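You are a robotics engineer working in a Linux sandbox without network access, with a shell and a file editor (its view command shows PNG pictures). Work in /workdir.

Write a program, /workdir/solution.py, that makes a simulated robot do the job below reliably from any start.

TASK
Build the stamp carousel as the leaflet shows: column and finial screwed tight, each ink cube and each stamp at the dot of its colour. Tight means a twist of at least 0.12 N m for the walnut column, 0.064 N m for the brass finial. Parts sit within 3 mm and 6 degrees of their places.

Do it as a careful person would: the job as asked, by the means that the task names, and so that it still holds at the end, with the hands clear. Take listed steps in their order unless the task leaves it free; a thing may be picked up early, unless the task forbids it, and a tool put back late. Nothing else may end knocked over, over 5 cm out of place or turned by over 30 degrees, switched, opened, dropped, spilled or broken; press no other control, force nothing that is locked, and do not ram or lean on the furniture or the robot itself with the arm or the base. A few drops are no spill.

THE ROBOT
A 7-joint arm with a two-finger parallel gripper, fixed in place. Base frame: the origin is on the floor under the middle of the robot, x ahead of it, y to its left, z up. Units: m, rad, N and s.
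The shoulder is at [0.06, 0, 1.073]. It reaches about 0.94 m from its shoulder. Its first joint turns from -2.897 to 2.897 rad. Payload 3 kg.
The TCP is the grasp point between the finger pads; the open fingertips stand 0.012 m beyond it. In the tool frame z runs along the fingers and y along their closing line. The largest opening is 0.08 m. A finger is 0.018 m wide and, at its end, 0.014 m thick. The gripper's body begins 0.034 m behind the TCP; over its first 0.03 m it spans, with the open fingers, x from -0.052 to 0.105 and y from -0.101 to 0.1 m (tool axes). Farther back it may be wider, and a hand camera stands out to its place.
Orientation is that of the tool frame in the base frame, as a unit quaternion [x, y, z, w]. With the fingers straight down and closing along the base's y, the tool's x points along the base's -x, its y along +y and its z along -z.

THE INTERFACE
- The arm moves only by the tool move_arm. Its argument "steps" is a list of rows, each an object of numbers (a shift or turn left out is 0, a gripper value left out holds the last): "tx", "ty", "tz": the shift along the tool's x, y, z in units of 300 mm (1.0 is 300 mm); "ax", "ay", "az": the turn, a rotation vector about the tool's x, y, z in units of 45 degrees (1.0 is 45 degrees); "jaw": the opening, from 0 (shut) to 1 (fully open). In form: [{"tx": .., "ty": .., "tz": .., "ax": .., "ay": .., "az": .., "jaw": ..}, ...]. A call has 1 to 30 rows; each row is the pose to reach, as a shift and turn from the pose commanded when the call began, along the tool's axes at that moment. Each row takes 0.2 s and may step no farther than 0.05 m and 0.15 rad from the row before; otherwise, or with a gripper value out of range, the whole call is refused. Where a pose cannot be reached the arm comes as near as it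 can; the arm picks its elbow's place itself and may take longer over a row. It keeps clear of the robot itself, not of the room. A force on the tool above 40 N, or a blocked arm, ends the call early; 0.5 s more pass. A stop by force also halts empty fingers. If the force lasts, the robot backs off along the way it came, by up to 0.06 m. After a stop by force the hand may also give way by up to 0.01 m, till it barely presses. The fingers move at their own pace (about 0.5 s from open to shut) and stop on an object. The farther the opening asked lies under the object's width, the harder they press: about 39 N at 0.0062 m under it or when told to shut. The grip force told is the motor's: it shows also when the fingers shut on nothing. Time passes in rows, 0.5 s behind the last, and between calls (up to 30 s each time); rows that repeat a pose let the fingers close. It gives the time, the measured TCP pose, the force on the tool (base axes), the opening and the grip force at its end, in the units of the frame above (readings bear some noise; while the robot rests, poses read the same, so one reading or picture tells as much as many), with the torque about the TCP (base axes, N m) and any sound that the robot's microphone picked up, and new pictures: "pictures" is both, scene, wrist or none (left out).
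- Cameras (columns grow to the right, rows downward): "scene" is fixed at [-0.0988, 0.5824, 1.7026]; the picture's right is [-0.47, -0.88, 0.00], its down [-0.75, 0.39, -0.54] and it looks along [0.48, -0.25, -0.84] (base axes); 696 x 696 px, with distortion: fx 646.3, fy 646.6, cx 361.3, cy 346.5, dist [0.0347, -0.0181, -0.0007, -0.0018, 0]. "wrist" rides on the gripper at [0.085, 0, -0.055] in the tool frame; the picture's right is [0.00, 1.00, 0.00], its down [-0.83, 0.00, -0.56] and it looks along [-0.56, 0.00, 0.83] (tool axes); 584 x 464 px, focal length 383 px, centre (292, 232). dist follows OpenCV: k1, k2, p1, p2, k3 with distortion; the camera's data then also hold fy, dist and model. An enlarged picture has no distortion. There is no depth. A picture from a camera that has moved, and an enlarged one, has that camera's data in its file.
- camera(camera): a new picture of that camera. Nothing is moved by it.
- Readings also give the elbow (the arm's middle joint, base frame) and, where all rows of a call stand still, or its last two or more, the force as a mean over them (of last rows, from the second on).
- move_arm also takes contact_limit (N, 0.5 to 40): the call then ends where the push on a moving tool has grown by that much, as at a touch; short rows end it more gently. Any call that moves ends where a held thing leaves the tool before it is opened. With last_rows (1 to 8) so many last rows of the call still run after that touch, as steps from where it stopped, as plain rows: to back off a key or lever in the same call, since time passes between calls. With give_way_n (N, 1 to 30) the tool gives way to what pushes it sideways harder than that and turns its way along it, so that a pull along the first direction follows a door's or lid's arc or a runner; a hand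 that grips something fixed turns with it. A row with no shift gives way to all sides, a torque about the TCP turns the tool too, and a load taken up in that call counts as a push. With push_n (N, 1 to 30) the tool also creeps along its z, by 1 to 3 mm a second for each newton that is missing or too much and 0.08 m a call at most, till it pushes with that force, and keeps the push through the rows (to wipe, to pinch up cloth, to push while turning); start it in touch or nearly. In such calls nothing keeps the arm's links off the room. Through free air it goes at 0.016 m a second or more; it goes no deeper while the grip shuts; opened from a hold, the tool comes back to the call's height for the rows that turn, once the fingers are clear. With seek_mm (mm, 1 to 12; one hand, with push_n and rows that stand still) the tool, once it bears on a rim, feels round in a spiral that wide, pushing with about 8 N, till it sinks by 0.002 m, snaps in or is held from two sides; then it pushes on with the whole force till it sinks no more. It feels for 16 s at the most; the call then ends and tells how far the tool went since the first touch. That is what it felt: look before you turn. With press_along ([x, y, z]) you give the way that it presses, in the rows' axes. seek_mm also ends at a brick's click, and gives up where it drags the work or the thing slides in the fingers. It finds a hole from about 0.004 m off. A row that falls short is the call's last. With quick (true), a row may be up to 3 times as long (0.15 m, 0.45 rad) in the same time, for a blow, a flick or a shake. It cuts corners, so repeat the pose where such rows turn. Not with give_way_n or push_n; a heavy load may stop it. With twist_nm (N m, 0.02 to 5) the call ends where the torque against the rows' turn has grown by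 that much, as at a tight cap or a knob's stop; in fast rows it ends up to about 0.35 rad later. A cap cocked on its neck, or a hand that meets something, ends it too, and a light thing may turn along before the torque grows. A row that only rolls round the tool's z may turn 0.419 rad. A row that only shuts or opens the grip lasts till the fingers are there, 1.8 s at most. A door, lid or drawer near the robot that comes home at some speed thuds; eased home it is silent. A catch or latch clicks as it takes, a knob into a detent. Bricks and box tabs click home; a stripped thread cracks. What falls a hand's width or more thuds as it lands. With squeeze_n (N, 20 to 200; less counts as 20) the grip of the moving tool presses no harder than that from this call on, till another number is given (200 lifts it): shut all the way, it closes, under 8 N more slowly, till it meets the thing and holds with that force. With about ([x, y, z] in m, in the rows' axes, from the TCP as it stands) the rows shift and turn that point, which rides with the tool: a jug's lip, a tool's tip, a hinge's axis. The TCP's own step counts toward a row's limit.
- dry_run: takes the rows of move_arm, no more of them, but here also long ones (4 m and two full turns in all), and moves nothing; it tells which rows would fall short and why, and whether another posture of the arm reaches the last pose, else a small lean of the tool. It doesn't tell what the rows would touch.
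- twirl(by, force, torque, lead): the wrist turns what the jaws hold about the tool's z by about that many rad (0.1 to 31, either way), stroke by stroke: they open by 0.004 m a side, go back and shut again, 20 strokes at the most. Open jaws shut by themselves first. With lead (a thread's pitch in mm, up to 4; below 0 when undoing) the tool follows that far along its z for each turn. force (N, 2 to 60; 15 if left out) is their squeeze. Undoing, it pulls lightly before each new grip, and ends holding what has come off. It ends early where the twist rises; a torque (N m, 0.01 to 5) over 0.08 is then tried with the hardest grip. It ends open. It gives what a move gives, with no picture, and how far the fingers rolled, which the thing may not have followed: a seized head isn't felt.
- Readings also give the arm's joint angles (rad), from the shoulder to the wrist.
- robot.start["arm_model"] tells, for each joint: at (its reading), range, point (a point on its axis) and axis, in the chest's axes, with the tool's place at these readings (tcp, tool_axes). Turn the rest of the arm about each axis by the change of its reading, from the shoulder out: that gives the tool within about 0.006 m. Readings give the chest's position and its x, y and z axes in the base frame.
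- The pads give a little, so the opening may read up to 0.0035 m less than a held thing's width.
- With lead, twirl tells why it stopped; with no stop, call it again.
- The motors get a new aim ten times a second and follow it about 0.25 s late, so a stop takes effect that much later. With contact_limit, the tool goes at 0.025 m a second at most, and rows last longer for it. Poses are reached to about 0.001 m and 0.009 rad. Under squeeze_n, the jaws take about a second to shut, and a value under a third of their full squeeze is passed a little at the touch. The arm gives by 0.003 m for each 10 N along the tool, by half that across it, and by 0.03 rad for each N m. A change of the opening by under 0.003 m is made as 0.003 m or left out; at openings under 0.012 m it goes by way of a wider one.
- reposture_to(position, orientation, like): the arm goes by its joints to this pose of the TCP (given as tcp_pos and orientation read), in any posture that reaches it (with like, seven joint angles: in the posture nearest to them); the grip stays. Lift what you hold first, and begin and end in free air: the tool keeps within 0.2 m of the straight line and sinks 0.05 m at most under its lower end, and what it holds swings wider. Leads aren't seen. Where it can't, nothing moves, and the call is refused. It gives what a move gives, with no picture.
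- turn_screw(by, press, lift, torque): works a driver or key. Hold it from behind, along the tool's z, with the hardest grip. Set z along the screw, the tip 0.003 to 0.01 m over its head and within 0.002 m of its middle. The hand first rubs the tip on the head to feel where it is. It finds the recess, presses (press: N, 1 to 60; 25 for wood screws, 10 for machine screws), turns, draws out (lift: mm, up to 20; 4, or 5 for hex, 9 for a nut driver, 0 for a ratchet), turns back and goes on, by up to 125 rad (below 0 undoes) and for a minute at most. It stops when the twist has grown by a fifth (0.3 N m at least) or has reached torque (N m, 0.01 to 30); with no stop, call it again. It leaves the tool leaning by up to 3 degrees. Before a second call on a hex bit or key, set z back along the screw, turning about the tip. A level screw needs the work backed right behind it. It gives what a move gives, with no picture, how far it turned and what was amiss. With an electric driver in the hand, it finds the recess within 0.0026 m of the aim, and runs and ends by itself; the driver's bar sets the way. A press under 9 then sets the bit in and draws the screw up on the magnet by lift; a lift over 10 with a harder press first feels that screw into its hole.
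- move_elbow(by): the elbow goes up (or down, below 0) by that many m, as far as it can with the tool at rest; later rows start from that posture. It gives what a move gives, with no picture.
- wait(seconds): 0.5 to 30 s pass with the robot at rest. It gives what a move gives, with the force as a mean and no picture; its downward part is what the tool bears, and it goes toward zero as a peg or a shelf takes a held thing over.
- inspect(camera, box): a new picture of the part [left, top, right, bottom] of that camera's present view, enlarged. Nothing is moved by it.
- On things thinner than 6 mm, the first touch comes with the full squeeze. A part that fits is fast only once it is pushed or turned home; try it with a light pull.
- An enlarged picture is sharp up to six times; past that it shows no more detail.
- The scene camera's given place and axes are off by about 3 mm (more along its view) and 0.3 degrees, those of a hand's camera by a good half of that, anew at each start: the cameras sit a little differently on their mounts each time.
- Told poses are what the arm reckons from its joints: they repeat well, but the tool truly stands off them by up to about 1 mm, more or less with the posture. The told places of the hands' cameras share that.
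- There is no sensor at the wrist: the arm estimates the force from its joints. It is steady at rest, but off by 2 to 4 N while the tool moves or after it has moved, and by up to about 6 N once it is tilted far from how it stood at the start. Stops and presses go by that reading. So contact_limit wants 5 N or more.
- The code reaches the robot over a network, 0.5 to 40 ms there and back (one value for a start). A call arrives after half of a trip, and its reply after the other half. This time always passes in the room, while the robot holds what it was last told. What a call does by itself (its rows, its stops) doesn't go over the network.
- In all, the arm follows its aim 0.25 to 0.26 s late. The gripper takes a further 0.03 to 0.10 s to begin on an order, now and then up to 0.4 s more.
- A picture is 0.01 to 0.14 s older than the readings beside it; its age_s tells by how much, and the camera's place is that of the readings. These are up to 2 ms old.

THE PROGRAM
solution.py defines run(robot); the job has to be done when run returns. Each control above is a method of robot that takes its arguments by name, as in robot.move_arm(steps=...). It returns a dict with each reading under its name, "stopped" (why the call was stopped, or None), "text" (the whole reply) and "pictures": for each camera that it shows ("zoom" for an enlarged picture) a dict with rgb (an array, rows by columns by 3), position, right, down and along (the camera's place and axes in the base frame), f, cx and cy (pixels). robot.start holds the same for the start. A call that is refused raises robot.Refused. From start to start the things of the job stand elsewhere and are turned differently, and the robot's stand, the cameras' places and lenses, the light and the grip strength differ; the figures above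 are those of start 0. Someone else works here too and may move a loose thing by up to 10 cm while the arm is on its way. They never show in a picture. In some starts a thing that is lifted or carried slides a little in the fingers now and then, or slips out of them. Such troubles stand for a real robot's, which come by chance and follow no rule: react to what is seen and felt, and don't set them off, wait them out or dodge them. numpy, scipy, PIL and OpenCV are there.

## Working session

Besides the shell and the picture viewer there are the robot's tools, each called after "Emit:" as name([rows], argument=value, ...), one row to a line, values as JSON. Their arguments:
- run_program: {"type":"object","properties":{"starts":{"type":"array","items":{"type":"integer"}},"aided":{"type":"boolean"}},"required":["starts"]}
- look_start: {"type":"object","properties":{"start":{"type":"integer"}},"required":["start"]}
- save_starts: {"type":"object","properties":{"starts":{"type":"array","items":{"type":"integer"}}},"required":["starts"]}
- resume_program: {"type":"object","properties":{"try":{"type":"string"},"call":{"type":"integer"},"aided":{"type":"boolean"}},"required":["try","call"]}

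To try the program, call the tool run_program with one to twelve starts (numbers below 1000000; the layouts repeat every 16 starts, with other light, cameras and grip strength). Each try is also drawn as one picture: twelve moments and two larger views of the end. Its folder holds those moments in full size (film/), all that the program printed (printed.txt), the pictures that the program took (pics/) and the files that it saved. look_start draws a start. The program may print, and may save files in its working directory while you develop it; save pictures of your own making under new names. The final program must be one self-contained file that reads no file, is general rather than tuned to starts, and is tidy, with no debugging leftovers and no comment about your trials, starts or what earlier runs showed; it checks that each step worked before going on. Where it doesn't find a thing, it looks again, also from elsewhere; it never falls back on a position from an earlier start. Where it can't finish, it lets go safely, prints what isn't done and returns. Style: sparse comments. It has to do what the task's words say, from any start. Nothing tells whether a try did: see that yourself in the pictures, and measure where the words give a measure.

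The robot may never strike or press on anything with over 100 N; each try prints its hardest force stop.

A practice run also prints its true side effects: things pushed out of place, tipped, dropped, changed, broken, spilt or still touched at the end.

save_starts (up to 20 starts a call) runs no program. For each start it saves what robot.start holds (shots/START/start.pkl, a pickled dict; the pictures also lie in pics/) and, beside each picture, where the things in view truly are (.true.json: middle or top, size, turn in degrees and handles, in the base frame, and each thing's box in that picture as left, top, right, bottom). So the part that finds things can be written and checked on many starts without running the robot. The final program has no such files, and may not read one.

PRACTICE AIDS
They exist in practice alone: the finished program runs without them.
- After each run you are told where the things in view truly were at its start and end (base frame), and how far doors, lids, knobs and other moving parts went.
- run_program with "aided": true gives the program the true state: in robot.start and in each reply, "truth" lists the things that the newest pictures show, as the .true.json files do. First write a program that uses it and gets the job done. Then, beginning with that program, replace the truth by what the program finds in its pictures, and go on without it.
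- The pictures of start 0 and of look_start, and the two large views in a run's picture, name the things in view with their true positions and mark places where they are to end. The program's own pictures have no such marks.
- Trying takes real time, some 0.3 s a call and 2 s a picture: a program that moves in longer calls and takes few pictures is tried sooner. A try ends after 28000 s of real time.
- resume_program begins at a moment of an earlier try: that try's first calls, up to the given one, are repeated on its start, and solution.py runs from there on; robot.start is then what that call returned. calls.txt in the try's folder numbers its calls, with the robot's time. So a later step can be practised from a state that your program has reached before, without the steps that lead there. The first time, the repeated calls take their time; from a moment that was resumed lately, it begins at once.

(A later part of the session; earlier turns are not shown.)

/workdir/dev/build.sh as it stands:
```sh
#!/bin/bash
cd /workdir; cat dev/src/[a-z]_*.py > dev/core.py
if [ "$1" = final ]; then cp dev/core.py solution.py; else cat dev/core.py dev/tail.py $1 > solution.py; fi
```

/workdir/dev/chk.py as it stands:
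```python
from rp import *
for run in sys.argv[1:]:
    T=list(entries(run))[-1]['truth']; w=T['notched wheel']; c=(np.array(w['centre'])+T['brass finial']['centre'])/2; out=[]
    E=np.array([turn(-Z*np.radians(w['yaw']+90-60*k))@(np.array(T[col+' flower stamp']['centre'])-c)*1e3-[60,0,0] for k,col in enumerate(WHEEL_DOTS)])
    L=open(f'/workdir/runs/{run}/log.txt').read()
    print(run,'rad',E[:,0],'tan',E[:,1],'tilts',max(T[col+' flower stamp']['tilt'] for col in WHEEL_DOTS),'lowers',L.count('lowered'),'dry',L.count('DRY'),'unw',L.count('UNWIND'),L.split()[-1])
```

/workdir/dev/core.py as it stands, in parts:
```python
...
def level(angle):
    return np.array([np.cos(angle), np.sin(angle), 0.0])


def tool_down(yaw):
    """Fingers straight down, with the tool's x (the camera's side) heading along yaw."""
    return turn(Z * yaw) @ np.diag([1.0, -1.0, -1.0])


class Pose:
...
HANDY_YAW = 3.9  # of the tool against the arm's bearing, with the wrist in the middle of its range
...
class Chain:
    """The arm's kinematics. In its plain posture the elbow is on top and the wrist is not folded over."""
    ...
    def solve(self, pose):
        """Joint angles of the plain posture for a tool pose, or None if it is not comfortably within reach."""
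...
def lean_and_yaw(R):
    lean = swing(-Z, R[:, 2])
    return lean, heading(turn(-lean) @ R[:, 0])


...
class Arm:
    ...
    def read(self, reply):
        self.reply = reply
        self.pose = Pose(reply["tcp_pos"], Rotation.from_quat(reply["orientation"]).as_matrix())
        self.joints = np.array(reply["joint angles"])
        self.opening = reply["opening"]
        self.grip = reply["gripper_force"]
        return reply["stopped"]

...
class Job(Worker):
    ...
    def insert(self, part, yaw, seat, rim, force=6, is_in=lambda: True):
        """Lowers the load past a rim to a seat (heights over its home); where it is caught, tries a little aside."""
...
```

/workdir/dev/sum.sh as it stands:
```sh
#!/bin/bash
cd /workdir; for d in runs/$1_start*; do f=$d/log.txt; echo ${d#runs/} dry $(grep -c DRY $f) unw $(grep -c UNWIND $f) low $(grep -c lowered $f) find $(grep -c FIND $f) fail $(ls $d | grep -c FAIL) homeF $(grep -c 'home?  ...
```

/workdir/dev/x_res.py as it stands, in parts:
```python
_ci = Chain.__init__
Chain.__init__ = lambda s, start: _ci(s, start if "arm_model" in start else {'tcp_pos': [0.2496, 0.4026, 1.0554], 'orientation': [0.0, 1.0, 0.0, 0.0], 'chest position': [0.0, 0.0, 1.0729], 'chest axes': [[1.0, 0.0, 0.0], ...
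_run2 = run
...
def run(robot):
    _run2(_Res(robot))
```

```bash
cd /workdir/dev; cat > /tmp/t1.py <<'E'
import sys; sys.path.insert(0,'/workdir/dev')
from core import *
st=eval(open('/workdir/dev/start14.txt').read())
c=Chain(st)
rng=np.random.default_rng(0); bad=0
for i in range(20000):
    b=np.clip(rng.uniform(-2,2),-1.7,1.7); roll=np.clip(rng.uniform(-2.3,2.3),-2,2); z=rng.uniform(0.9,1.15)
    x,y,_=c.shoulder+0.52*level(b)
    P=Pose([x,y,z],tool_down(b+HANDY_YAW+roll))
    q=c.solve(P)
    if q is None:
        bad+=1
        if bad<10: print(b,roll,z,lean_and_yaw(P.R))
print(bad)
E
python3 /tmp/t1.py; grep -n "def unwind" -A16 ../runs/042_start74126/solution.py | head -30; cat ../runs/042_start74126/calls.txt | tail -22
```

```text
0
1351:    def unwind(self, goal):
1352-        """Brings the arm back to its plain posture, high over the bench and turned toward the goal."""
1353-        arm, chain, z = self.arm, self.arm.chain, self.bench.board.p[2] + 0.3
1354-        here, there = chain.bearing(arm.pose.p), chain.bearing(goal.p)
1355-        bearing = np.clip(here + np.clip(wrap(there - here), -0.7, 0.7), -SIDEWAYS, SIDEWAYS)
1356-        roll = np.clip(wrap(lean_and_yaw(goal.R)[1] - there - HANDY_YAW), -2, 2)
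1357-        x, y, _ = chain.shoulder + 0.52 * level(bearing)
1358-        plain = Pose([x, y, z], tool_down(bearing + HANDY_YAW + roll))
1359-        arm.move(arm.pose + Z * max(z - arm.pose.p[2], 0))
1360-        try:
1361-            self.check(arm.reposture(plain))
1362-        except self.robot.Refused:
1363-            arm.move(Pose(plain.p, tool_down(lean_and_yaw(arm.pose.R)[1])))
1364-            self.check(arm.reposture(plain))
1365-
1366-    # ------------------------------------------------------------ finding things
1367-
191 274.1 s move_arm
192 275.4 s move_arm
193 275.4 s camera
194 275.4 s camera
195 276.4 s move_arm
196 276.4 s inspect
197 276.5 s inspect
198 277.2 s dry_run
199 277.2 s dry_run
200 277.2 s dry_run
201 277.3 s dry_run
202 277.4 s dry_run
203 277.4 s dry_run
204 280.0 s move_arm
205 281.4 s reposture_to
206 281.5 s dry_run
207 281.6 s dry_run
208 281.6 s dry_run
209 281.6 s dry_run
210 281.7 s dry_run
211 281.9 s dry_run
212 283.2 s move_arm
```

```bash
cd /workdir; sed -i 's/start if "arm_model" in start else //' dev/x_res.py; sed -i 's/^    _run2(_Res(robot))/    _log("keys", list(robot.start), robot.start.get("arm_model"), robot.start["joint angles"]); _run2(_Res(robot))/' dev/x_res.py; cut -c1-200 dev/x_res.py; dev/build.sh dev/x_res.py; grep -n "def reposture" -A4 solution.py
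```

```text
_ci = Chain.__init__
Chain.__init__ = lambda s, start: _ci(s, {'tcp_pos': [0.2496, 0.4026, 1.0554], 'orientation': [0.0, 1.0, 0.0, 0.0], 'chest position': [0.0, 0.0, 1.0729], 'chest axes': [[1.0, 0.0, 0.0], [0.0, 1.0, 0.0
_run2 = run
class _Res:
    def __init__(s, r):
        s._r = r; s.Refused = r.Refused
        s.start = dict(r.start)
        s.start["pictures"] = {n: r.camera(camera=n)["pictures"][n] for n in ("wrist", "scene")}
    def __getattr__(s, n): return getattr(s._r, n)
def run(robot):
    _log("keys", list(robot.start), robot.start.get("arm_model"), robot.start["joint angles"]); _run2(_Res(robot))
400:    def reposture(self, pose):
401-        return self.read(self.robot.reposture_to(
402-            position=pose.p.tolist(), orientation=Rotation.from_matrix(pose.R).as_quat().tolist(),
403-            like=self.chain.solve(pose).tolist()))
404-
```

Emit:
resume_program(try="038_start74126", call=192)

```text
start 74126: the program ran to its end; ended at 1728 s after 879 calls; force stops 0; side effects: none; picture: runs/043_start74126/film.png
truly, at the start (base frame, m): carousel foot middle [0.134, 0.475, 0.764], turned 0.0 degrees; red ink cube middle [-0.001, 0.48, 0.759], turned 8.0 degrees; green ink cube middle [-0.056, 0.334, 0.759], turned 137.0 degrees; blue ink cube middle [-0.001, 0.55, 0.759], turned 8.0 degrees; black ink cube middle [0.023, 0.335, 0.759], turned 47.0 degrees; notched wheel middle [-0.178, 0.508, 0.759], turned -105.0 degrees; pink flower stamp middle [0.438, 0.586, 0.781], turned -158.0 degrees; orange flower stamp middle [0.349, 0.385, 0.781], turned 0.0 degrees; yellow flower stamp middle [0.449, 0.46, 0.781], turned 0.0 degrees; green flower stamp middle [0.423, 0.378, 0.781], turned 144.0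 degrees; blue flower stamp middle [0.349, 0.545, 0.781], turned 0.0 degrees; purple flower stamp middle [0.354, 0.465, 0.781], turned 0.0 degrees; walnut column middle [0.269, 0.535, 0.811], turned 0.0 degrees; brass finial middle [0.251, 0.291, 0.75], turned -124.0 degrees; teal craft board middle [0.134, 0.465, 0.751], turned 0.0 degrees
truly, at the end (base frame, m): carousel foot middle [0.134, 0.475, 0.764], turned 0.0 degrees; red ink cube middle [0.09, 0.432, 0.771], turned 0.0 degrees; green ink cube middle [0.178, 0.431, 0.771], turned 180.0 degrees; blue ink cube middle [0.178, 0.519, 0.771], turned -90.0 degrees; black ink cube middle [0.09, 0.519, 0.771], turned 0.0 degrees; notched wheel middle [0.134, 0.475, 0.872], turned -6.0 degrees; pink flower stamp middle [0.126, 0.416, 0.853], turned -172.0 degrees; orange flower stamp middle [0.182, 0.44, 0.853], turned 56.0 degrees; yellow flower stamp middle [0.188, 0.498, 0.853], turned 111.0 degrees; green flower stamp middle [0.14, 0.535, 0.853], turned -42.0 degrees; blue flower stamp middle [0.085, 0.51, 0.853], turned -121.0 degrees; purple flower stamp middle [0.079, 0.451, 0.853], turned -78.0 degrees; walnut column middle [0.134, 0.475, 0.829], turned 60.0 degrees; brass finial middle [0.134, 0.475, 0.893], turned -114.0 degrees; teal craft board middle [0.134, 0.465, 0.751], turned 0.0 degrees
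Mishap: the arm fell short
Mishap: the wheel slipped out of the fingers
Mishap: the purple stamp slipped out of the fingers
The carousel is built.
```

```bash
cd /workdir; f=runs/043_start74126/log.txt; head -1 $f | cut -c1-420; head -1 $f | tail -c 80; grep -v "  see " $f | sed -n 2,150p | cut -c1-190; dev/sum.sh 043
```

```text
   0    0.0 keys ['stopped', 'text', 'clock', 'tcp_pos', 'orientation', 'contact_force', 'mean force', 'torque', 'opening', 'gripper_force', 'joint angles', 'elbow', "joints allow a turn about the tool's z of", 'chest position', 'chest axes', 'pictures', 'arm_model'] {'at': [0.95138, -0.30439, -0.05812, 2.40454, -0.01815, 1.04196, 0.90548], 'range': [[-2.86234, 2.86234], [-1.72788, 1.72788], [-2.86234, 2.86234], [0.1
03], [-0.0019, 0.0003, -1.0]]} [1.99, 0.143, -0.089, 2.66, -0.059, 0.33, 1.428]
   0  275.4 STEP survey
   6  281.6     move_arm [-184.7  385.3 1060.7] F [-0.6, -0.3, 0.2] op 0.08 ["out of reach, approached as far as the arm can: row 6 (row 6: the arm would meet the robot's body; short by 0.02
   6  281.6 TROUBLE the arm fell short
   9  282.5  UNWIND [ 2.8 -0.3 -0.7  2.3 -0.1  1.1  1.3]
  11  287.0     reposture_to [  -7.   515.6 1040.2] F [-0.8, -0.1, 0.5] op 0.08 [] q [ 1.8 -0.  -0.1  2.2  0.   1.   0.5]
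  50  337.2  mount [1.8 0.2 2.6] [-1.3 -1.1  1.4] [134.3 475.5 764.8] t0.0 y-0.1
  51  337.2 STEP install black cube
  59  353.4   home? True black cube [ 0.3 -0.6 -1.3]
  59  353.4 STEP install blue cube
  67  365.3   home? True blue cube [-0.   0.4 -0.9]
  67  365.3 STEP install green cube
  69  366.6     DRY would fall short: row 12, 13, 14, 15, 16, 17, 18 (row 12: the arm would meet the robot's body; short by 0.004 m and 0.017 rad; another posture of the 
  70  366.6     DRY would fall short: row 13, 14, 15, 16, 17 (row 13: the arm would meet the robot's body; short by 0.025 m and 0.087 rad; another posture of the arm reac
  71  366.6     DRY would fall short: row 13, 14, 15, 16, 17 (row 13: the arm would meet the robot's body; short by 0.025 m and 0.07 rad; another posture of the arm reach
  72  366.6     DRY would fall short: row 12, 13, 14, 15, 16, 17, 18 (row 12: the arm would meet the robot's body; short by 0.007 m and 0.017 rad; another posture of the 
  73  366.6     DRY would fall short: row 13, 14, 15, 16, 17, 18 (row 13: the arm would meet the robot's body; short by 0.024 m and 0.07 rad; another posture of the arm r
  74  366.6     DRY would fall short: row 14, 15, 16, 17, 18, 19 (row 14: the arm would meet the robot's body; short by 0.025 m and 0.087 rad; another posture of the arm 
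  75  366.6     DRY would fall short: row 13, 14, 15, 16, 17, 18, 19 (row 13: the arm would meet the robot's body; short by 0.006 m and 0.017 rad; another posture of the 
  75  366.6  UNWIND [ 1.3  0.3  0.   2.3 -0.   0.6 -2.9]
  77  372.0     reposture_to [  -7.   515.3 1049.8] F [-1.0, -0.1, 0.2] op 0.08 [] q [ 1.6 -0.1  0.1  2.2  0.   1.  -1.7]
  78  372.0     DRY would fall short: row 9, 10, 11, 12, 13, 14, 15 (row 9: the arm would meet the robot's body; short by 0.021 m and 0.087 rad; another posture of the ar
  79  372.0     DRY would fall short: row 10, 11, 12, 13, 14 (row 10: the arm would meet the robot's body; short by 0.012 m and 0.035 rad; another posture of the arm reac
  80  372.0     DRY would fall short: row 10, 11, 12, 13, 14 (row 10: the arm would meet the robot's body; short by 0.009 m and 0.035 rad; another posture of the arm reac
  81  372.0     DRY would fall short: row 9, 10, 11, 12, 13, 14, 15, 16 (row 9: the arm would meet the robot's body; short by 0.024 m and 0.105 rad; another posture of th
  82  372.0     DRY would fall short: row 8, 9, 10, 11, 12, 13, 14, 15, 16, 17 (row 8: the arm would meet the robot's body; short by 0.008 m and 0.035 rad; another postur
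  83  372.0     DRY would fall short: row 8, 9, 10, 11, 12, 13, 14, 15, 16, 17, 18 (row 8: the arm would meet the robot's body; short by 0.01 m and 0.035 rad; another pos
  84  372.0     DRY would fall short: row 9, 10, 11, 12, 13, 14, 15, 16, 17, 18 (row 9: the arm would meet the robot's body; short by 0.019 m and 0.087 rad; another postu
  94  384.2  take green cube 14 [ 0. 88.] aside 0 lean 2
 101  394.8   opening 0.032 32.8
 102  396.5  put_aside 1
 107  404.1   load green cube e0.84 d [-0.1  0.2 -0.1] rot [ 0.  -0.   0.2] p [14.   0.2  7.3] 
 110  408.0     move_arm [-126.7  385.2  772.3] F [-0.4, 0.2, -0.5] op 0.032 ['stopped in row 9: TOUCH'] q [ 2.1  0.4 -0.   2.6  0.3  0.2  1.3]
 110  408.0   lowered to -0.3
 122  418.9  take green cube 14 [ 0. 36.] aside 0 lean 54
 131  431.5   opening 0.0314 33.0
 132  433.2  put_aside 0
 139  445.4   load green cube e0.70 d [-0.  -0.2 -1.1] rot [ 0.   0.  -0.8] p [ 8.5 -0.2 19.1] 
 142  449.3     move_arm [ -9.1 546.5 771.4] F [-0.9, 0.8, 0.5] op 0.0314 ['stopped in row 9: TOUCH'] q [ 1.4  0.8  0.3  1.7 -0.2  1.3 -2.9]
 142  449.3   lowered to 0.0
 155  463.6  take green cube 14 [0. 0.] aside 0 lean 0
 163  474.3   opening 0.031 33.3
 168  479.8   load green cube e0.79 d [-0.1  0.1 -0.4] rot [ 0.   0.  -0.3] p [ 0.1  0.1 20.8] 
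 173  486.7     move_arm [178.3 431.8 782.3] F [-0.8, -1.8, 3.4] op 0.031 ['stopped in row 7: TOUCH'] q [ 1.6  0.4 -0.2  2.5  0.3  0.3 -0.5]
 173  486.7   lowered to -0.8
 184  501.7   home? True green cube [-0.  -0.3 -1.5]
 184  501.7 STEP install red cube
 195  515.1  take red cube 14 [0. 0.] aside 0 lean 0
 200  522.0   opening 0.031 32.5
 205  526.7   load red cube e0.76 d [-0.1  0.  -0.8] rot [0.  0.  0.1] p [-0.1  0.  20.1] 
 210  533.8     move_arm [ 90.5 431.6 782. ] F [0.3, 1.3, 0.4] op 0.031 ['stopped in row 7: TOUCH'] q [ 1.9  0.4 -0.3  2.6  0.4  0.3 -0.4]
 210  533.8   lowered to -0.4
 221  549.0   home? True red cube [ 0.1  0.5 -0.9]
 221  549.0 STEP confirm black cube blue cube green cube red cube
 230  561.7   home? True black cube [ 0.7 -0.3 -1.1]
 230  561.7   home? True blue cube [-0.  -0.2 -1.2]
 230  561.7   home? True green cube [-0.2 -0.6 -1. ]
 230  561.7   home? True red cube [ 0.3  0.7 -0.8]
 230  561.7 STEP install walnut column
 241  575.1  take walnut column 104 [0. 0.] aside 0 lean 0
 246  582.1   opening 0.0112 32.8
 251  587.8   load walnut column e0.78 d [-0.  -0.3  0.1] rot [ 0.1  0.  -0.1] p [ -0.   -0.3 110.8] 
 256  594.6     move_arm [134.1 475.3 883.7] F [-0.6, 0.3, 1.8] op 0.0112 ['stopped in row 7: TOUCH'] q [ 1.5  0.1 -0.1  2.5  0.   0.6 -1.5]
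 256  594.6   lowered to -0.4
 258  599.8     move_arm [134.4 474.9 883.3] F [-1.4, 1.7, -1.3] op 0.0112 ['stopped in row 5: TOUCH'] q [ 1.6  0.1 -0.2  2.5  0.1  0.5  0.5]
 259  601.1   caught True
 270  654.6     twirl [134.5 474.7 867.4] F [0.9, 1.0, 0.8] op 0.0419 ['fingers rolled: 10.001', 'strokes: 5'] q [ 1.   0.2  0.4  2.5 -0.1  0.5 -1.1]
 280  703.6     twirl [134.4 474.6 865.3] F [-0.8, 1.1, -0.9] op 0.0422 ['fingers rolled: 10.001', 'strokes: 5'] q [ 0.7  0.2  0.6  2.5 -0.3  0.5 -1. ]
 290  729.2     twirl [134.4 475.1 865.2] F [-0.3, 0.0, -0.5] op 0.0422 ['fingers rolled: 2.74', 'strokes: 3', 'stopped: the twist at the wrist rose to the torque asked for'] q [ 0.9  0.2  0
 300  753.1     twirl [134.3 475.1 865.1] F [-0.7, 0.2, -0.2] op 0.0419 ['fingers rolled: 0.035', 'strokes: 2', 'stopped: the twist at the wrist rose to the torque asked for'] q [ 0.8  0.2  
 311  768.3   home? True walnut column [ 0.3 -0.3 -0.7]
 311  768.3 STEP install wheel
 317  776.3  UNWIND [ 1.4  0.5  0.6  2.2 -0.5  0.6  1.8]
 319  783.2     reposture_to [  -7.2  515.6 1049.8] F [-1.2, 0.5, 0.3] op 0.08 [] q [ 1.4 -0.1  0.3  2.2  0.   1.  -0.9]
 324  786.5  take wheel 13 [0. 0.] aside 0 lean 0
 333  799.5   opening 0.0294 32.9
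 336  802.8     move_arm [-177.4  507.2  921.3] F [0.1, -0.5, 1.1] op 0.0 ['heard: thud', 'stopped in row 5: the held thing left the tool'] q [ 1.6  0.3  0.4  2.2 -0.2  0.7 -0.8]
 336  802.8 TROUBLE the wheel slipped out of the fingers
 339  806.9  UNWIND [ 1.6  0.2  0.5  2.1 -0.1  0.8 -0.8]
 341  811.2     reposture_to [  -7.1  515.5 1050.1] F [-0.7, 0.5, 0.2] op 0.08 [] q [ 1.7 -0.1  0.   2.2  0.   1.   0.5]
 362  837.1  take wheel 13 [0. 0.] aside 0 lean 0
 371  850.0   opening 0.0294 32.8
 376  857.8   load wheel e0.70 d [ 0.1 -0.3  0.7] rot [-0.  0.  0.] p [-0.2 -0.3 20.8] 
 382  870.8     move_arm [135.  475.4 882.8] F [0.0, -0.8, 0.9] op 0.0294 ['stopped in row 22: TOUCH'] q [ 1.1  0.1  0.3  2.5 -0.1  0.5 -3.2]
 382  870.8   lowered to -0.7
 393  886.0   home? True wheel [ 0.1 -0.5  0.2]
 393  886.0 STEP install brass finial
 405  907.4  take brass finial 8 [  -0. -148.] aside 0 lean 32
 414  921.4   opening 0.025 33.2
 415  923.1  put_aside 1
 421  932.4   load brass finial e0.85 d [ 0.1 -0.2  0.2] rot [ 0.  -0.  -0.1] p [-3.8 -0.2  0.5] 
 426  941.8     move_arm [-177.6  543.9  766.2] F [-0.5, -0.3, -3.4] op 0.025 ['stopped in row 10: TOUCH'] q [ 1.7  1.1  0.6  1.5 -1.2  1.7 -0.4]
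 426  941.8   lowered to -1.4
 429  945.5  UNWIND [ 1.8  1.1  0.6  1.4 -1.1  1.8 -0.4]
 431  951.0     reposture_to [  -6.6  515.7 1049.5] F [-0.4, 1.0, 0.0] op 0.0797 [] q [ 1.6 -0.1  0.1  2.2  0.   1.  -1.2]
 441  963.3  take brass finial 14 [ -0. -60.] aside 0 lean 31
 446  970.5   opening 0.025 32.7
 447  972.2  put_aside 0
 452  977.6   load brass finial e0.92 d [ 0.1 -0.4  0.8] rot [-0.   0.  -0.2] p [-11.9  -0.4  14.6] 
 455  981.6     move_arm [-53.8 545.5 767.6] F [-0.7, 0.7, -2.8] op 0.025 ['stopped in row 10: TOUCH'] q [ 2.   0.9 -0.1  1.5 -0.5  1.5 -0.4]
 455  981.6   lowered to -1.6
 470 1000.1  take brass finial 8 [0. 0.] aside 0 lean 0
 477 1009.6   opening 0.025 33.1
 482 1015.8   load brass finial e0.92 d [-0.1 -0.4 -0.1] rot [-0.   0.  -0.1] p [-0.  -0.4 15. ] 
 486 1021.7     move_arm [134.1 475.  904.7] F [0.3, -0.6, 1.5] op 0.025 ['stopped in row 7: TOUCH'] q [ 1.2  0.1  0.2  2.5 -0.   0.6 -1.4]
 486 1021.7   lowered to 0.2
 488 1026.9     move_arm [134.3 475.2 904.4] F [-0.1, -1.1, -0.4] op 0.025 ['stopped in row 5: TOUCH'] q [ 1.3  0.1  0.1  2.5 -0.   0.6  0.5]
 489 1028.2   caught True
 500 1081.6     twirl [134.4 474.9 901.8] F [0.1, 0.0, -0.5] op 0.0394 ['fingers rolled: 10.001', 'strokes: 5'] q [ 0.9  0.1  0.5  2.5 -0.1  0.6 -1.1]
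 510 1130.0     twirl [134.4 475.  901.6] F [0.0, -1.0, -0.1] op 0.0406 ['fingers rolled: 10.001', 'strokes: 5'] q [ 0.7  0.1  0.7  2.5 -0.1  0.6 -1.1]
 519 1177.0     twirl [134.6 474.8 899.8] F [0.5, 0.2, -0.7] op 0.039 ['fingers rolled: 10.001', 'strokes: 5'] q [ 0.7  0.1  0.7  2.5 -0.2  0.6 -1.1]
 528 1211.6     twirl [134.2 475.3 899.1] F [-0.4, 0.4, -0.8] op 0.039 ['fingers rolled: 5.184', 'strokes: 4', 'stopped: the twist at the wrist rose to the torque asked for'] q [ 0.8  0.1  0
 537 1233.3     twirl [134.4 475.1 899.5] F [-0.3, 0.7, -0.6] op 0.039 ['fingers rolled: 0.035', 'strokes: 2', 'stopped: the twist at the wrist rose to the torque asked for'] q [ 0.8  0.1  0
 548 1249.9   home? True brass finial [-0.1 -0.1 -0.2]
 548 1249.9 STEP install yellow stamp
 560 1267.1  take yellow stamp 53 [0. 0.] aside 0 lean 0
 565 1274.0   opening 0.0227 32.7
 570 1281.6   load yellow stamp e0.84 d [ 0.1 -0.4  0.9] rot [0.1 0.1 0. ] p [ 0.3 -0.4 61. ] 
 576 1291.7     move_arm [186.7 505.8 880.9] F [1.1, 1.1, 0.3] op 0.0227 ['stopped in row 10: TOUCH'] q [ 0.2  0.6  1.1  2.3 -0.8  0.8 -1.8]
 576 1291.7   lowered to -2.4
 578 1294.7  UNWIND [ 0.   0.5  1.3  2.3 -0.6  0.9 -1.9]
 580 1300.4     reposture_to [ 186.1  503.9 1050.2] F [-0.1, 0.8, 0.7] op 0.0368 [] q [ 1.3 -0.1  0.1  2.2  0.   1.  -0. ]
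 588 1308.6   home? True yellow stamp [0.6 0.2 0.5]
 588 1308.6 STEP install orange stamp
 600 1327.3  take orange stamp 53 [0. 0.] aside 0 lean 0
 609 1339.4   opening 0.0227 32.9
 614 1345.2   load orange stamp e0.82 d [-0.1 -0.   0.3] rot [-0.1 -0.  -0.1] p [-0.4 -0.  60.8] 
 626 1363.5     move_arm [186.6 446.1 881.3] F [0.3, 1.1, -0.2] op 0.0227 ['stopped in row 11: TOUCH'] q [ 0.7  0.1  0.5  2.5 -0.1  0.5 -1.2]
 626 1363.5   lowered to -1.8
 637 1378.6   home? True orange stamp [-0.6  0.7 -1. ]
 637 1378.6 STEP install pink stamp
 649 1395.3  take pink stamp 53 [0. 0.] aside 0 lean 0
 658 1407.4   opening 0.0227 33.3
 664 1415.6   load pink stamp e0.78 d [0.  0.2 4.9] rot [-0.1  0.1 -0. ] p [ 0.1  0.2 64.8] 
 671 1427.3     move_arm [133.1 416.5 885.4] F [-0.6, 0.2, -0.3] op 0.0224 ['stopped in row 11: TOUCH'] q [ 0.5 -0.   0.9  2.7  0.   0.5 -0.2]
 671 1427.3   lowered to -1.6
 682 1442.0   home? True pink stamp [-0.7 -0.6  0. ]
 682 1442.0 STEP install purple stamp
 688 1450.6  UNWIND [ 0.3  0.4  0.7  2.2 -0.4  0.6  1.8]
 690 1457.3     reposture_to [ 338.4  439.2 1049.9] F [-0.1, 0.6, -1.6] op 0.08 [] q [ 0.9 -0.1  0.1  2.2  0.   1.  -0.8]
 695 1460.1  take purple stamp 53 [0. 0.] aside 0 lean 0
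 702 1469.6   opening 0.0227 33.0
 703 1471.0     move_arm [354.2 465.4 831.3] F [-0.1, 0.0, -1.0] op 0.0 ['stopped in row 6: the held thing left the tool'] q [ 1.   0.4  0.   2.2 -0.   0.5 -0.8]
 703 1471.0 TROUBLE the purple stamp slipped out of the fingers
 727 1500.8  take purple stamp 53 [0. 0.] aside 0 lean 0
 736 1513.2   opening 0.0227 32.8
 742 1521.1   load purple stamp e0.75 d [-0.1  0.9  0.3] rot [-0.5 -0.1 -0. ] p [-0.2  0.9 59.7] 
 754 1539.4     move_arm [ 81.5 447.4 880.4] F [-0.6, 0.1, 1.1] op 0.0227 ['stopped in row 11: TOUCH'] q [ 1.1  0.1  0.4  2.6 -0.1  0.5  1.1]
 754 1539.4   lowered to -1.6
 765 1560.2   home? True purple stamp [-0.4  0.4  0.3]
043_start74126 dry 14 unw 8 low 15 find 0 fail 0 homeF 0 tr 3 877 1728.5 END cpu 84
```

Emit:
resume_program(try="038_start74126", call=145)

```text
start 74126: the program ran to its end; ended at 1875 s after 1028 calls; force stops 0; side effects: none; picture: runs/044_start74126/film.png
truly, at the start (base frame, m): carousel foot middle [0.134, 0.475, 0.764], turned 0.0 degrees; red ink cube middle [-0.001, 0.48, 0.759], turned 8.0 degrees; green ink cube middle [-0.056, 0.334, 0.759], turned 137.0 degrees; blue ink cube middle [-0.001, 0.55, 0.759], turned 8.0 degrees; black ink cube middle [0.023, 0.335, 0.759], turned 47.0 degrees; notched wheel middle [-0.178, 0.508, 0.759], turned -105.0 degrees; pink flower stamp middle [0.438, 0.586, 0.781], turned -158.0 degrees; orange flower stamp middle [0.349, 0.385, 0.781], turned 0.0 degrees; yellow flower stamp middle [0.449, 0.46, 0.781], turned 0.0 degrees; green flower stamp middle [0.423, 0.378, 0.781], turned 144.0 degrees; blue flower stamp middle [0.349, 0.545, 0.781], turned 0.0 degrees; purple flower stamp middle [0.354, 0.465, 0.781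], turned 0.0 degrees; walnut column middle [0.269, 0.535, 0.811], turned 0.0 degrees; brass finial middle [0.251, 0.291, 0.75], turned -124.0 degrees; teal craft board middle [0.134, 0.465, 0.751], turned 0.0 degrees
truly, at the end (base frame, m): carousel foot middle [0.134, 0.475, 0.764], turned 0.0 degrees; red ink cube middle [0.091, 0.431, 0.771], turned 0.0 degrees; green ink cube middle [0.178, 0.431, 0.771], turned 179.0 degrees; blue ink cube middle [0.178, 0.519, 0.771], turned -90.0 degrees; black ink cube middle [0.091, 0.519, 0.771], turned 0.0 degrees; notched wheel middle [0.134, 0.476, 0.872], turned -5.0 degrees; pink flower stamp middle [0.13, 0.415, 0.853], turned -179.0 degrees; orange flower stamp middle [0.184, 0.442, 0.853], turned 55.0 degrees; yellow flower stamp middle [0.189, 0.502, 0.853], turned 117.0 degrees; green flower stamp middle [0.14, 0.535, 0.853], turned 48.0 degrees; blue flower stamp middle [0.084, 0.509, 0.853], turned -167.0 degrees; purple flower stamp middle [0.079, 0.451, 0.853], turned -79.0 degrees; walnut column middle [0.134, 0.475, 0.829], turned 60.0 degrees; brass finial middle [0.134, 0.475, 0.893], turned -113.0 degrees; teal craft board middle [0.134, 0.465, 0.751], turned 0.0 degrees
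Mishap: the foot is not in view
Mishap: the blue stamp slipped out of the fingers
Mishap: the green stamp slipped out of the fingers
The carousel is built.
```

```bash
cd /workdir; dev/sum.sh 044; f=runs/044_start74126/log.txt; grep -v DRY $f | sed -n 2,70p | cut -c1-190; grep -E "TROUBLE|STEP (ease|confirm)" $f | cut -c1-150
```

```text
044_start74126 dry 0 unw 10 low 19 find 0 fail 0 homeF 2 tr 3 1026 1874.5 END cpu 98
   0  209.6 STEP survey
  13  221.7   see foot e0.28 c0.98 [136.1 472.2 776.5] t0.0 y-1.3
  13  221.7 TROUBLE the foot is not in view
  26  233.9   see foot e0.57 c0.99 [135.7 474.3 766.2] t0.0 y0.0
  27  233.9   see wheel e0.72 c0.97 [-176.5  506.8  761.3] t0.0 y-14.9
  27  233.9   see yellow stamp e0.65 c0.76 [450.8 459.  783.9] t0.0 y-3.3
  27  233.9   see orange stamp e0.69 c0.70 [350.8 383.8 785. ] t0.0 y1.7
  27  233.9   see pink stamp e0.67 c0.78 [439.3 584.  783.9] t0.0 y4.0
  27  233.9   see purple stamp e0.66 c0.78 [355.7 463.6 783.9] t0.0 y-3.8
  27  233.9   see blue stamp e0.68 c0.87 [350.4 544.6 782.1] t0.0 y-0.2
  27  233.9   see green stamp e0.69 c0.90 [424.4 375.9 783.6] t0.0 y1.6
  27  233.9   see walnut column e0.72 c0.61 [271.1 533.2 813.8] t0.0 y-7.7
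  27  233.9   see brass finial e0.77 c0.75 [252.7 290.  753.5] t180.0 y171.7
  27  233.9   see red cube e0.57 c0.87 [  1.  479.1 762. ] t0.0 y8.2
  27  233.9   see green cube e0.49 c0.65 [ 51.2 377.8 767.8] t92.3 y26.7
  27  233.9   see blue cube e0.60 c0.72 [180.6 518.6 775.7] t6.4 y-2.1
  27  233.9   see black cube e0.58 c0.84 [ 92.5 516.3 774.5] t0.0 y1.5
  55  275.0  mount [ 1.9 -0.   2.7] [-1.9 -1.2  1.6] [134.3 475.4 764.6] t0.0 y-0.1
  56  275.0 STEP install black cube
  64  291.2   see black cube e0.68 c0.72 [ 90.6 519.3 771.4] t0.0 y0.3
  64  291.2   home? True black cube [ 0.2 -0.2 -1.2]
  64  291.2 STEP install blue cube
  72  303.1   see blue cube e0.75 c0.83 [178.3 519.4 771.5] t0.0 y-0.0
  72  303.1   home? True blue cube [-0.1  0.1 -1. ]
  72  303.1 STEP install green cube
  82  314.7   see green cube e0.69 c0.95 [ 49.7 379.1 765.7] t90.1 y93.2
  83  314.7  take green cube 14 [ -0. -92.] aside 0 lean 2
  92  327.9   opening 0.032 33.4
  93  329.6  put_aside 1
  97  335.0   load green cube e0.74 d [-0.  -0.2 -0.9] rot [ 0.  -0.   0.1] p [-13.6  -0.2   5.7] 
 102  341.8     move_arm [-108.2  405.6  772.7] F [0.5, 0.4, -0.5] op 0.032 ['stopped in row 8: TOUCH'] q [ 1.3  0.4  0.5  2.5 -0.9  0.3 -1.6]
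 102  341.8   lowered to 0.9
 116  360.5   see green cube e0.70 c0.91 [-109.9  403.2  766. ] t89.8 y-9.3
 117  360.5  take green cube 14 [ -0. -56.] aside 0 lean 34
 126  373.0   opening 0.032 32.9
 127  374.7  put_aside 0
 134  382.6   load green cube e0.92 d [-0.  -0.1  0.5] rot [ 0.  -0.  -0.5] p [-11.8  -0.1  17.1] 
 137  386.5     move_arm [-15.2 545.7 769.2] F [-1.0, -0.4, -0.9] op 0.032 ['stopped in row 9: TOUCH'] q [ 1.8  0.9  0.2  1.5 -0.7  1.6 -0.4]
 137  386.5   lowered to -0.5
 150  404.4   see green cube e0.77 c0.97 [ -8.8 542.6 759.7] t0.0 y-29.8
 151  404.4  take green cube 14 [0. 0.] aside 0 lean 0
 159  415.9   opening 0.031 33.3
 164  421.6   load green cube e0.78 d [-0.1  0.   3.6] rot [-0.   0.  -0.5] p [-0.1  0.  24.4] 
 165  421.6   see foot e0.79 c0.81 [134.4 475.7 764.6] t0.1 y-0.2
 169  428.6     move_arm [178.  430.9 786. ] F [-0.4, 1.5, 0.8] op 0.031 ['stopped in row 7: TOUCH'] q [ 1.1  0.3  0.2  2.5 -0.2  0.3 -0.1]
 169  428.6   lowered to -0.5
 180  443.9   see green cube e0.74 c0.92 [177.9 431.2 771.4] t0.0 y-90.9
 180  443.9   home? True green cube [-0.2 -0.  -1.2]
 180  443.9 STEP install red cube
 190  457.3   see red cube e0.83 c0.96 [ -0.7 480.7 759.9] t0.0 y8.0
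 191  457.3  take red cube 14 [0. 0.] aside 0 lean 0
 200  469.4   opening 0.031 33.3
 205  474.0   load red cube e0.81 d [-0.1  0.1  0.1] rot [-0.   0.   0.2] p [ 0.1  0.1 21.1] 
 206  474.0   see foot e0.73 c1.00 [134.3 475.4 764.6] t0.0 y-0.0
 210  481.1     move_arm [ 90.7 431.8 782.2] F [-0.1, 0.4, 0.9] op 0.031 ['stopped in row 8: TOUCH'] q [ 1.4  0.3  0.1  2.6 -0.1  0.2  0. ]
 210  481.1   lowered to -1.0
 221  496.3   see red cube e0.79 c0.89 [ 90.6 430.9 771.7] t0.0 y-0.1
 221  496.3   home? True red cube [ 0.3 -0.6 -0.9]
 221  496.3 STEP confirm black cube blue cube green cube red cube
 230  508.9   see black cube e0.61 c0.85 [ 90.5 519.3 770.7] t0.0 y0.7
 230  508.9   home? True black cube [ 0.2 -0.2 -1.9]
 230  508.9   see blue cube e0.73 c0.76 [178.2 519.4 770.7] t0.0 y-0.2
 230  508.9   home? True blue cube [-0.1  0.  -1.8]
 230  508.9   see green cube e0.70 c0.92 [177.8 431.  771.1] t0.0 y-91.0
 230  508.9   home? True green cube [-0.5 -0.4 -1.5]
 230  508.9   see red cube e0.63 c0.93 [ 88.9 432.4 767.7] t0.0 y-0.1
 230  508.9   home? False red cube [-1.4  1.  -4.9]
 230  508.9 STEP install red cube
 238  521.8   see red cube e0.80 c0.89 [ 90.7 431.1 771.6] t0.0 y-0.3
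  13  221.7 TROUBLE the foot is not in view
 221  496.3 STEP confirm black cube blue cube green cube red cube
 238  521.8 STEP confirm black cube blue cube green cube red cube
 748 1485.0 TROUBLE the blue stamp slipped out of the fingers
 889 1678.0 TROUBLE the green stamp slipped out of the fingers
1012 1848.8 STEP confirm yellow stamp orange stamp pink stamp purple stamp blue stamp green stamp
```

```bash
cd /workdir; dev/build.sh final; cp solution.py dev/final_v4.py; cp -r dev/src dev/src_v4; md5sum solution.py; python3 -m pyflakes solution.py 2>/dev/null; python3 -c "import ast;ast.parse(open('solution.py').read())"; awk 'length>120' solution.py | wc -l; grep -nE "open\(|pickle|imwrite|truth|DEV" solution.py; grep -n "#" solution.py | cut -c1-160; cat /tmp/m/chk.py; cat /tmp/m/a.py | head -20
```

```text
7ea72ef8aa8dd61f919db43470b500ed  solution.py
0
20:# ---------------------------------------------------------------- geometry
105:# ---------------------------------------------------------------- shapes of the kit (in mm)
231:# ---------------------------------------------------------------- shape of the hand (tool frame, mm)
257:# ---------------------------------------------------------------- the arm
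259:STANDING_ROWS = 3  # let the arm come to rest
260:HANDY_YAW = 3.9  # of the tool against the arm's bearing, with the wrist in the middle of its range
261:SIDEWAYS = 1.7  # with the arm turned farther back than this, the robot's own stand may be in the way
411:# ---------------------------------------------------------------- pictures
415:COLOURS = {  # ranges of hue, saturation and brightness (against the picture's median)
538:# ---------------------------------------------------------------- matching shapes to pictures
707:# ---------------------------------------------------------------- the parts and the bench
987:        if part is self.finial and best[0] < 0.62:  # nearly a ball, so it may lie quite another way
1015:# ---------------------------------------------------------------- planning
1017:GRIPS = {  # heights along a part's axis at which it may be gripped, with its width there; the first serves to fit it
1020:LENGTHS = {"finial": 21, "stamp": 64}  # of the parts that can also be gripped by their ends
1045:        self.barred = []  # tool poses to which the arm found no way
1247:# ---------------------------------------------------------------- looking, picking and carrying
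1366:    # ------------------------------------------------------------ finding things
1460:    # ------------------------------------------------------------ handling things
1526:        miss = arm.pose.inverse() @ grasp.tool  # the closing fingers undo it across the pads
1617:# ---------------------------------------------------------------- the job
1619:THREADS = {  # pitch in mm, twist to tighten with, height of the TCP on the part while tightening
1622:NOTCH_STOPS = np.array([(-1.5, -1, -2.2), (0, 1, 2.2)]) * MM  # a notch lets its stamp stray only outward
import numpy as np
# foot(x,y,yaw) | cubes red,green,blue,black (x,y,yaw) | wheel(x,y,yaw) | pink orange yellow green blue purple | column, finial
def check(D):
    for s,t in D.items():
        f,c,w,st,ax=[np.array(x.split(),float) for x in t.split('|')]
        c=c.reshape(4,3); st=st.reshape(6,2); ax=np.vstack([ax.reshape(2,2),w[:2]])
        z=((c[:,0]-f[0])+1j*(c[:,1]-f[1]))*np.exp(-1j*np.radians(f[2]))
        ce=abs(z-np.array([-44-44j,44-44j,44+44j,-44+44j])); cy=abs((c[:,2]-f[2]+45)%90-45)
        ang=np.radians(w[2]+90-60*np.array([3,2,1,0,5,4]))
        e=((st[:,0]-w[0])+1j*(st[:,1]-w[1]))*np.exp(-1j*ang)-60
        print(s,'cubes %.1f mm %.0f deg'%(np.nanmax(ce),np.nanmax(cy)),'| axis parts %.1f mm'%np.linalg.norm(ax-f[:2],axis=1).max(),'| stamps %.1f mm'%abs(e).max())
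from chk import check
check({
60000:"454 251 -87|408 292 3 412 205 -86 501 209 3 495 297 -176|454 251 -82|396 242 430 195 491 205 513 259 477 306 416 298|454 251 454 251",
61009:"482 342 -45|419 341 -45 482 279 -134 543 342 -136 481 404 -135|482 342 -46|439 301 497 285 540 326 524 384 467 400 424 360|482 342 482 342",
62018:"276 546 0|233 502 0 320 502 -90 320 590 -90 232 589 0|276 546 -12|263 488 320 505 332 564 288 604 232 585 219 528|276 546 276 546",
63027:"134 616 0|90 573 0 177 572 180 178 660 -91 90 660 0|133 616 -10|124 557 179 577 190 635 144 674 87 654 78 596|134 616 134 616",
64036:"240 510 0|196 466 1 284 467 90 284 554 -91 196 554 -179|241 511 -36|204 462 264 456 301 504 277 559 217 565 180 517|240 510 240 510",
65045:"311 581 0|268 538 0 355 537 180 356 625 89 268 624 180|311 581 -8|302 523 358 544 368 604 321 640 265 618 256 560|311 581 311 581",
66054:"276 616 0|233 573 0 320 572 179 320 660 90 232 660 0|276 617 -12|265 558 322 577 334 636 288 675 232 657 219 599|276 616 276 616",
67063:"134 617 0|90 573 -90 178 573 90 178 661 -90 90 661 180|134 617 -42|94 572 152 561 193 605 175 662 116 675 76 630|134 617 134 617"})
```

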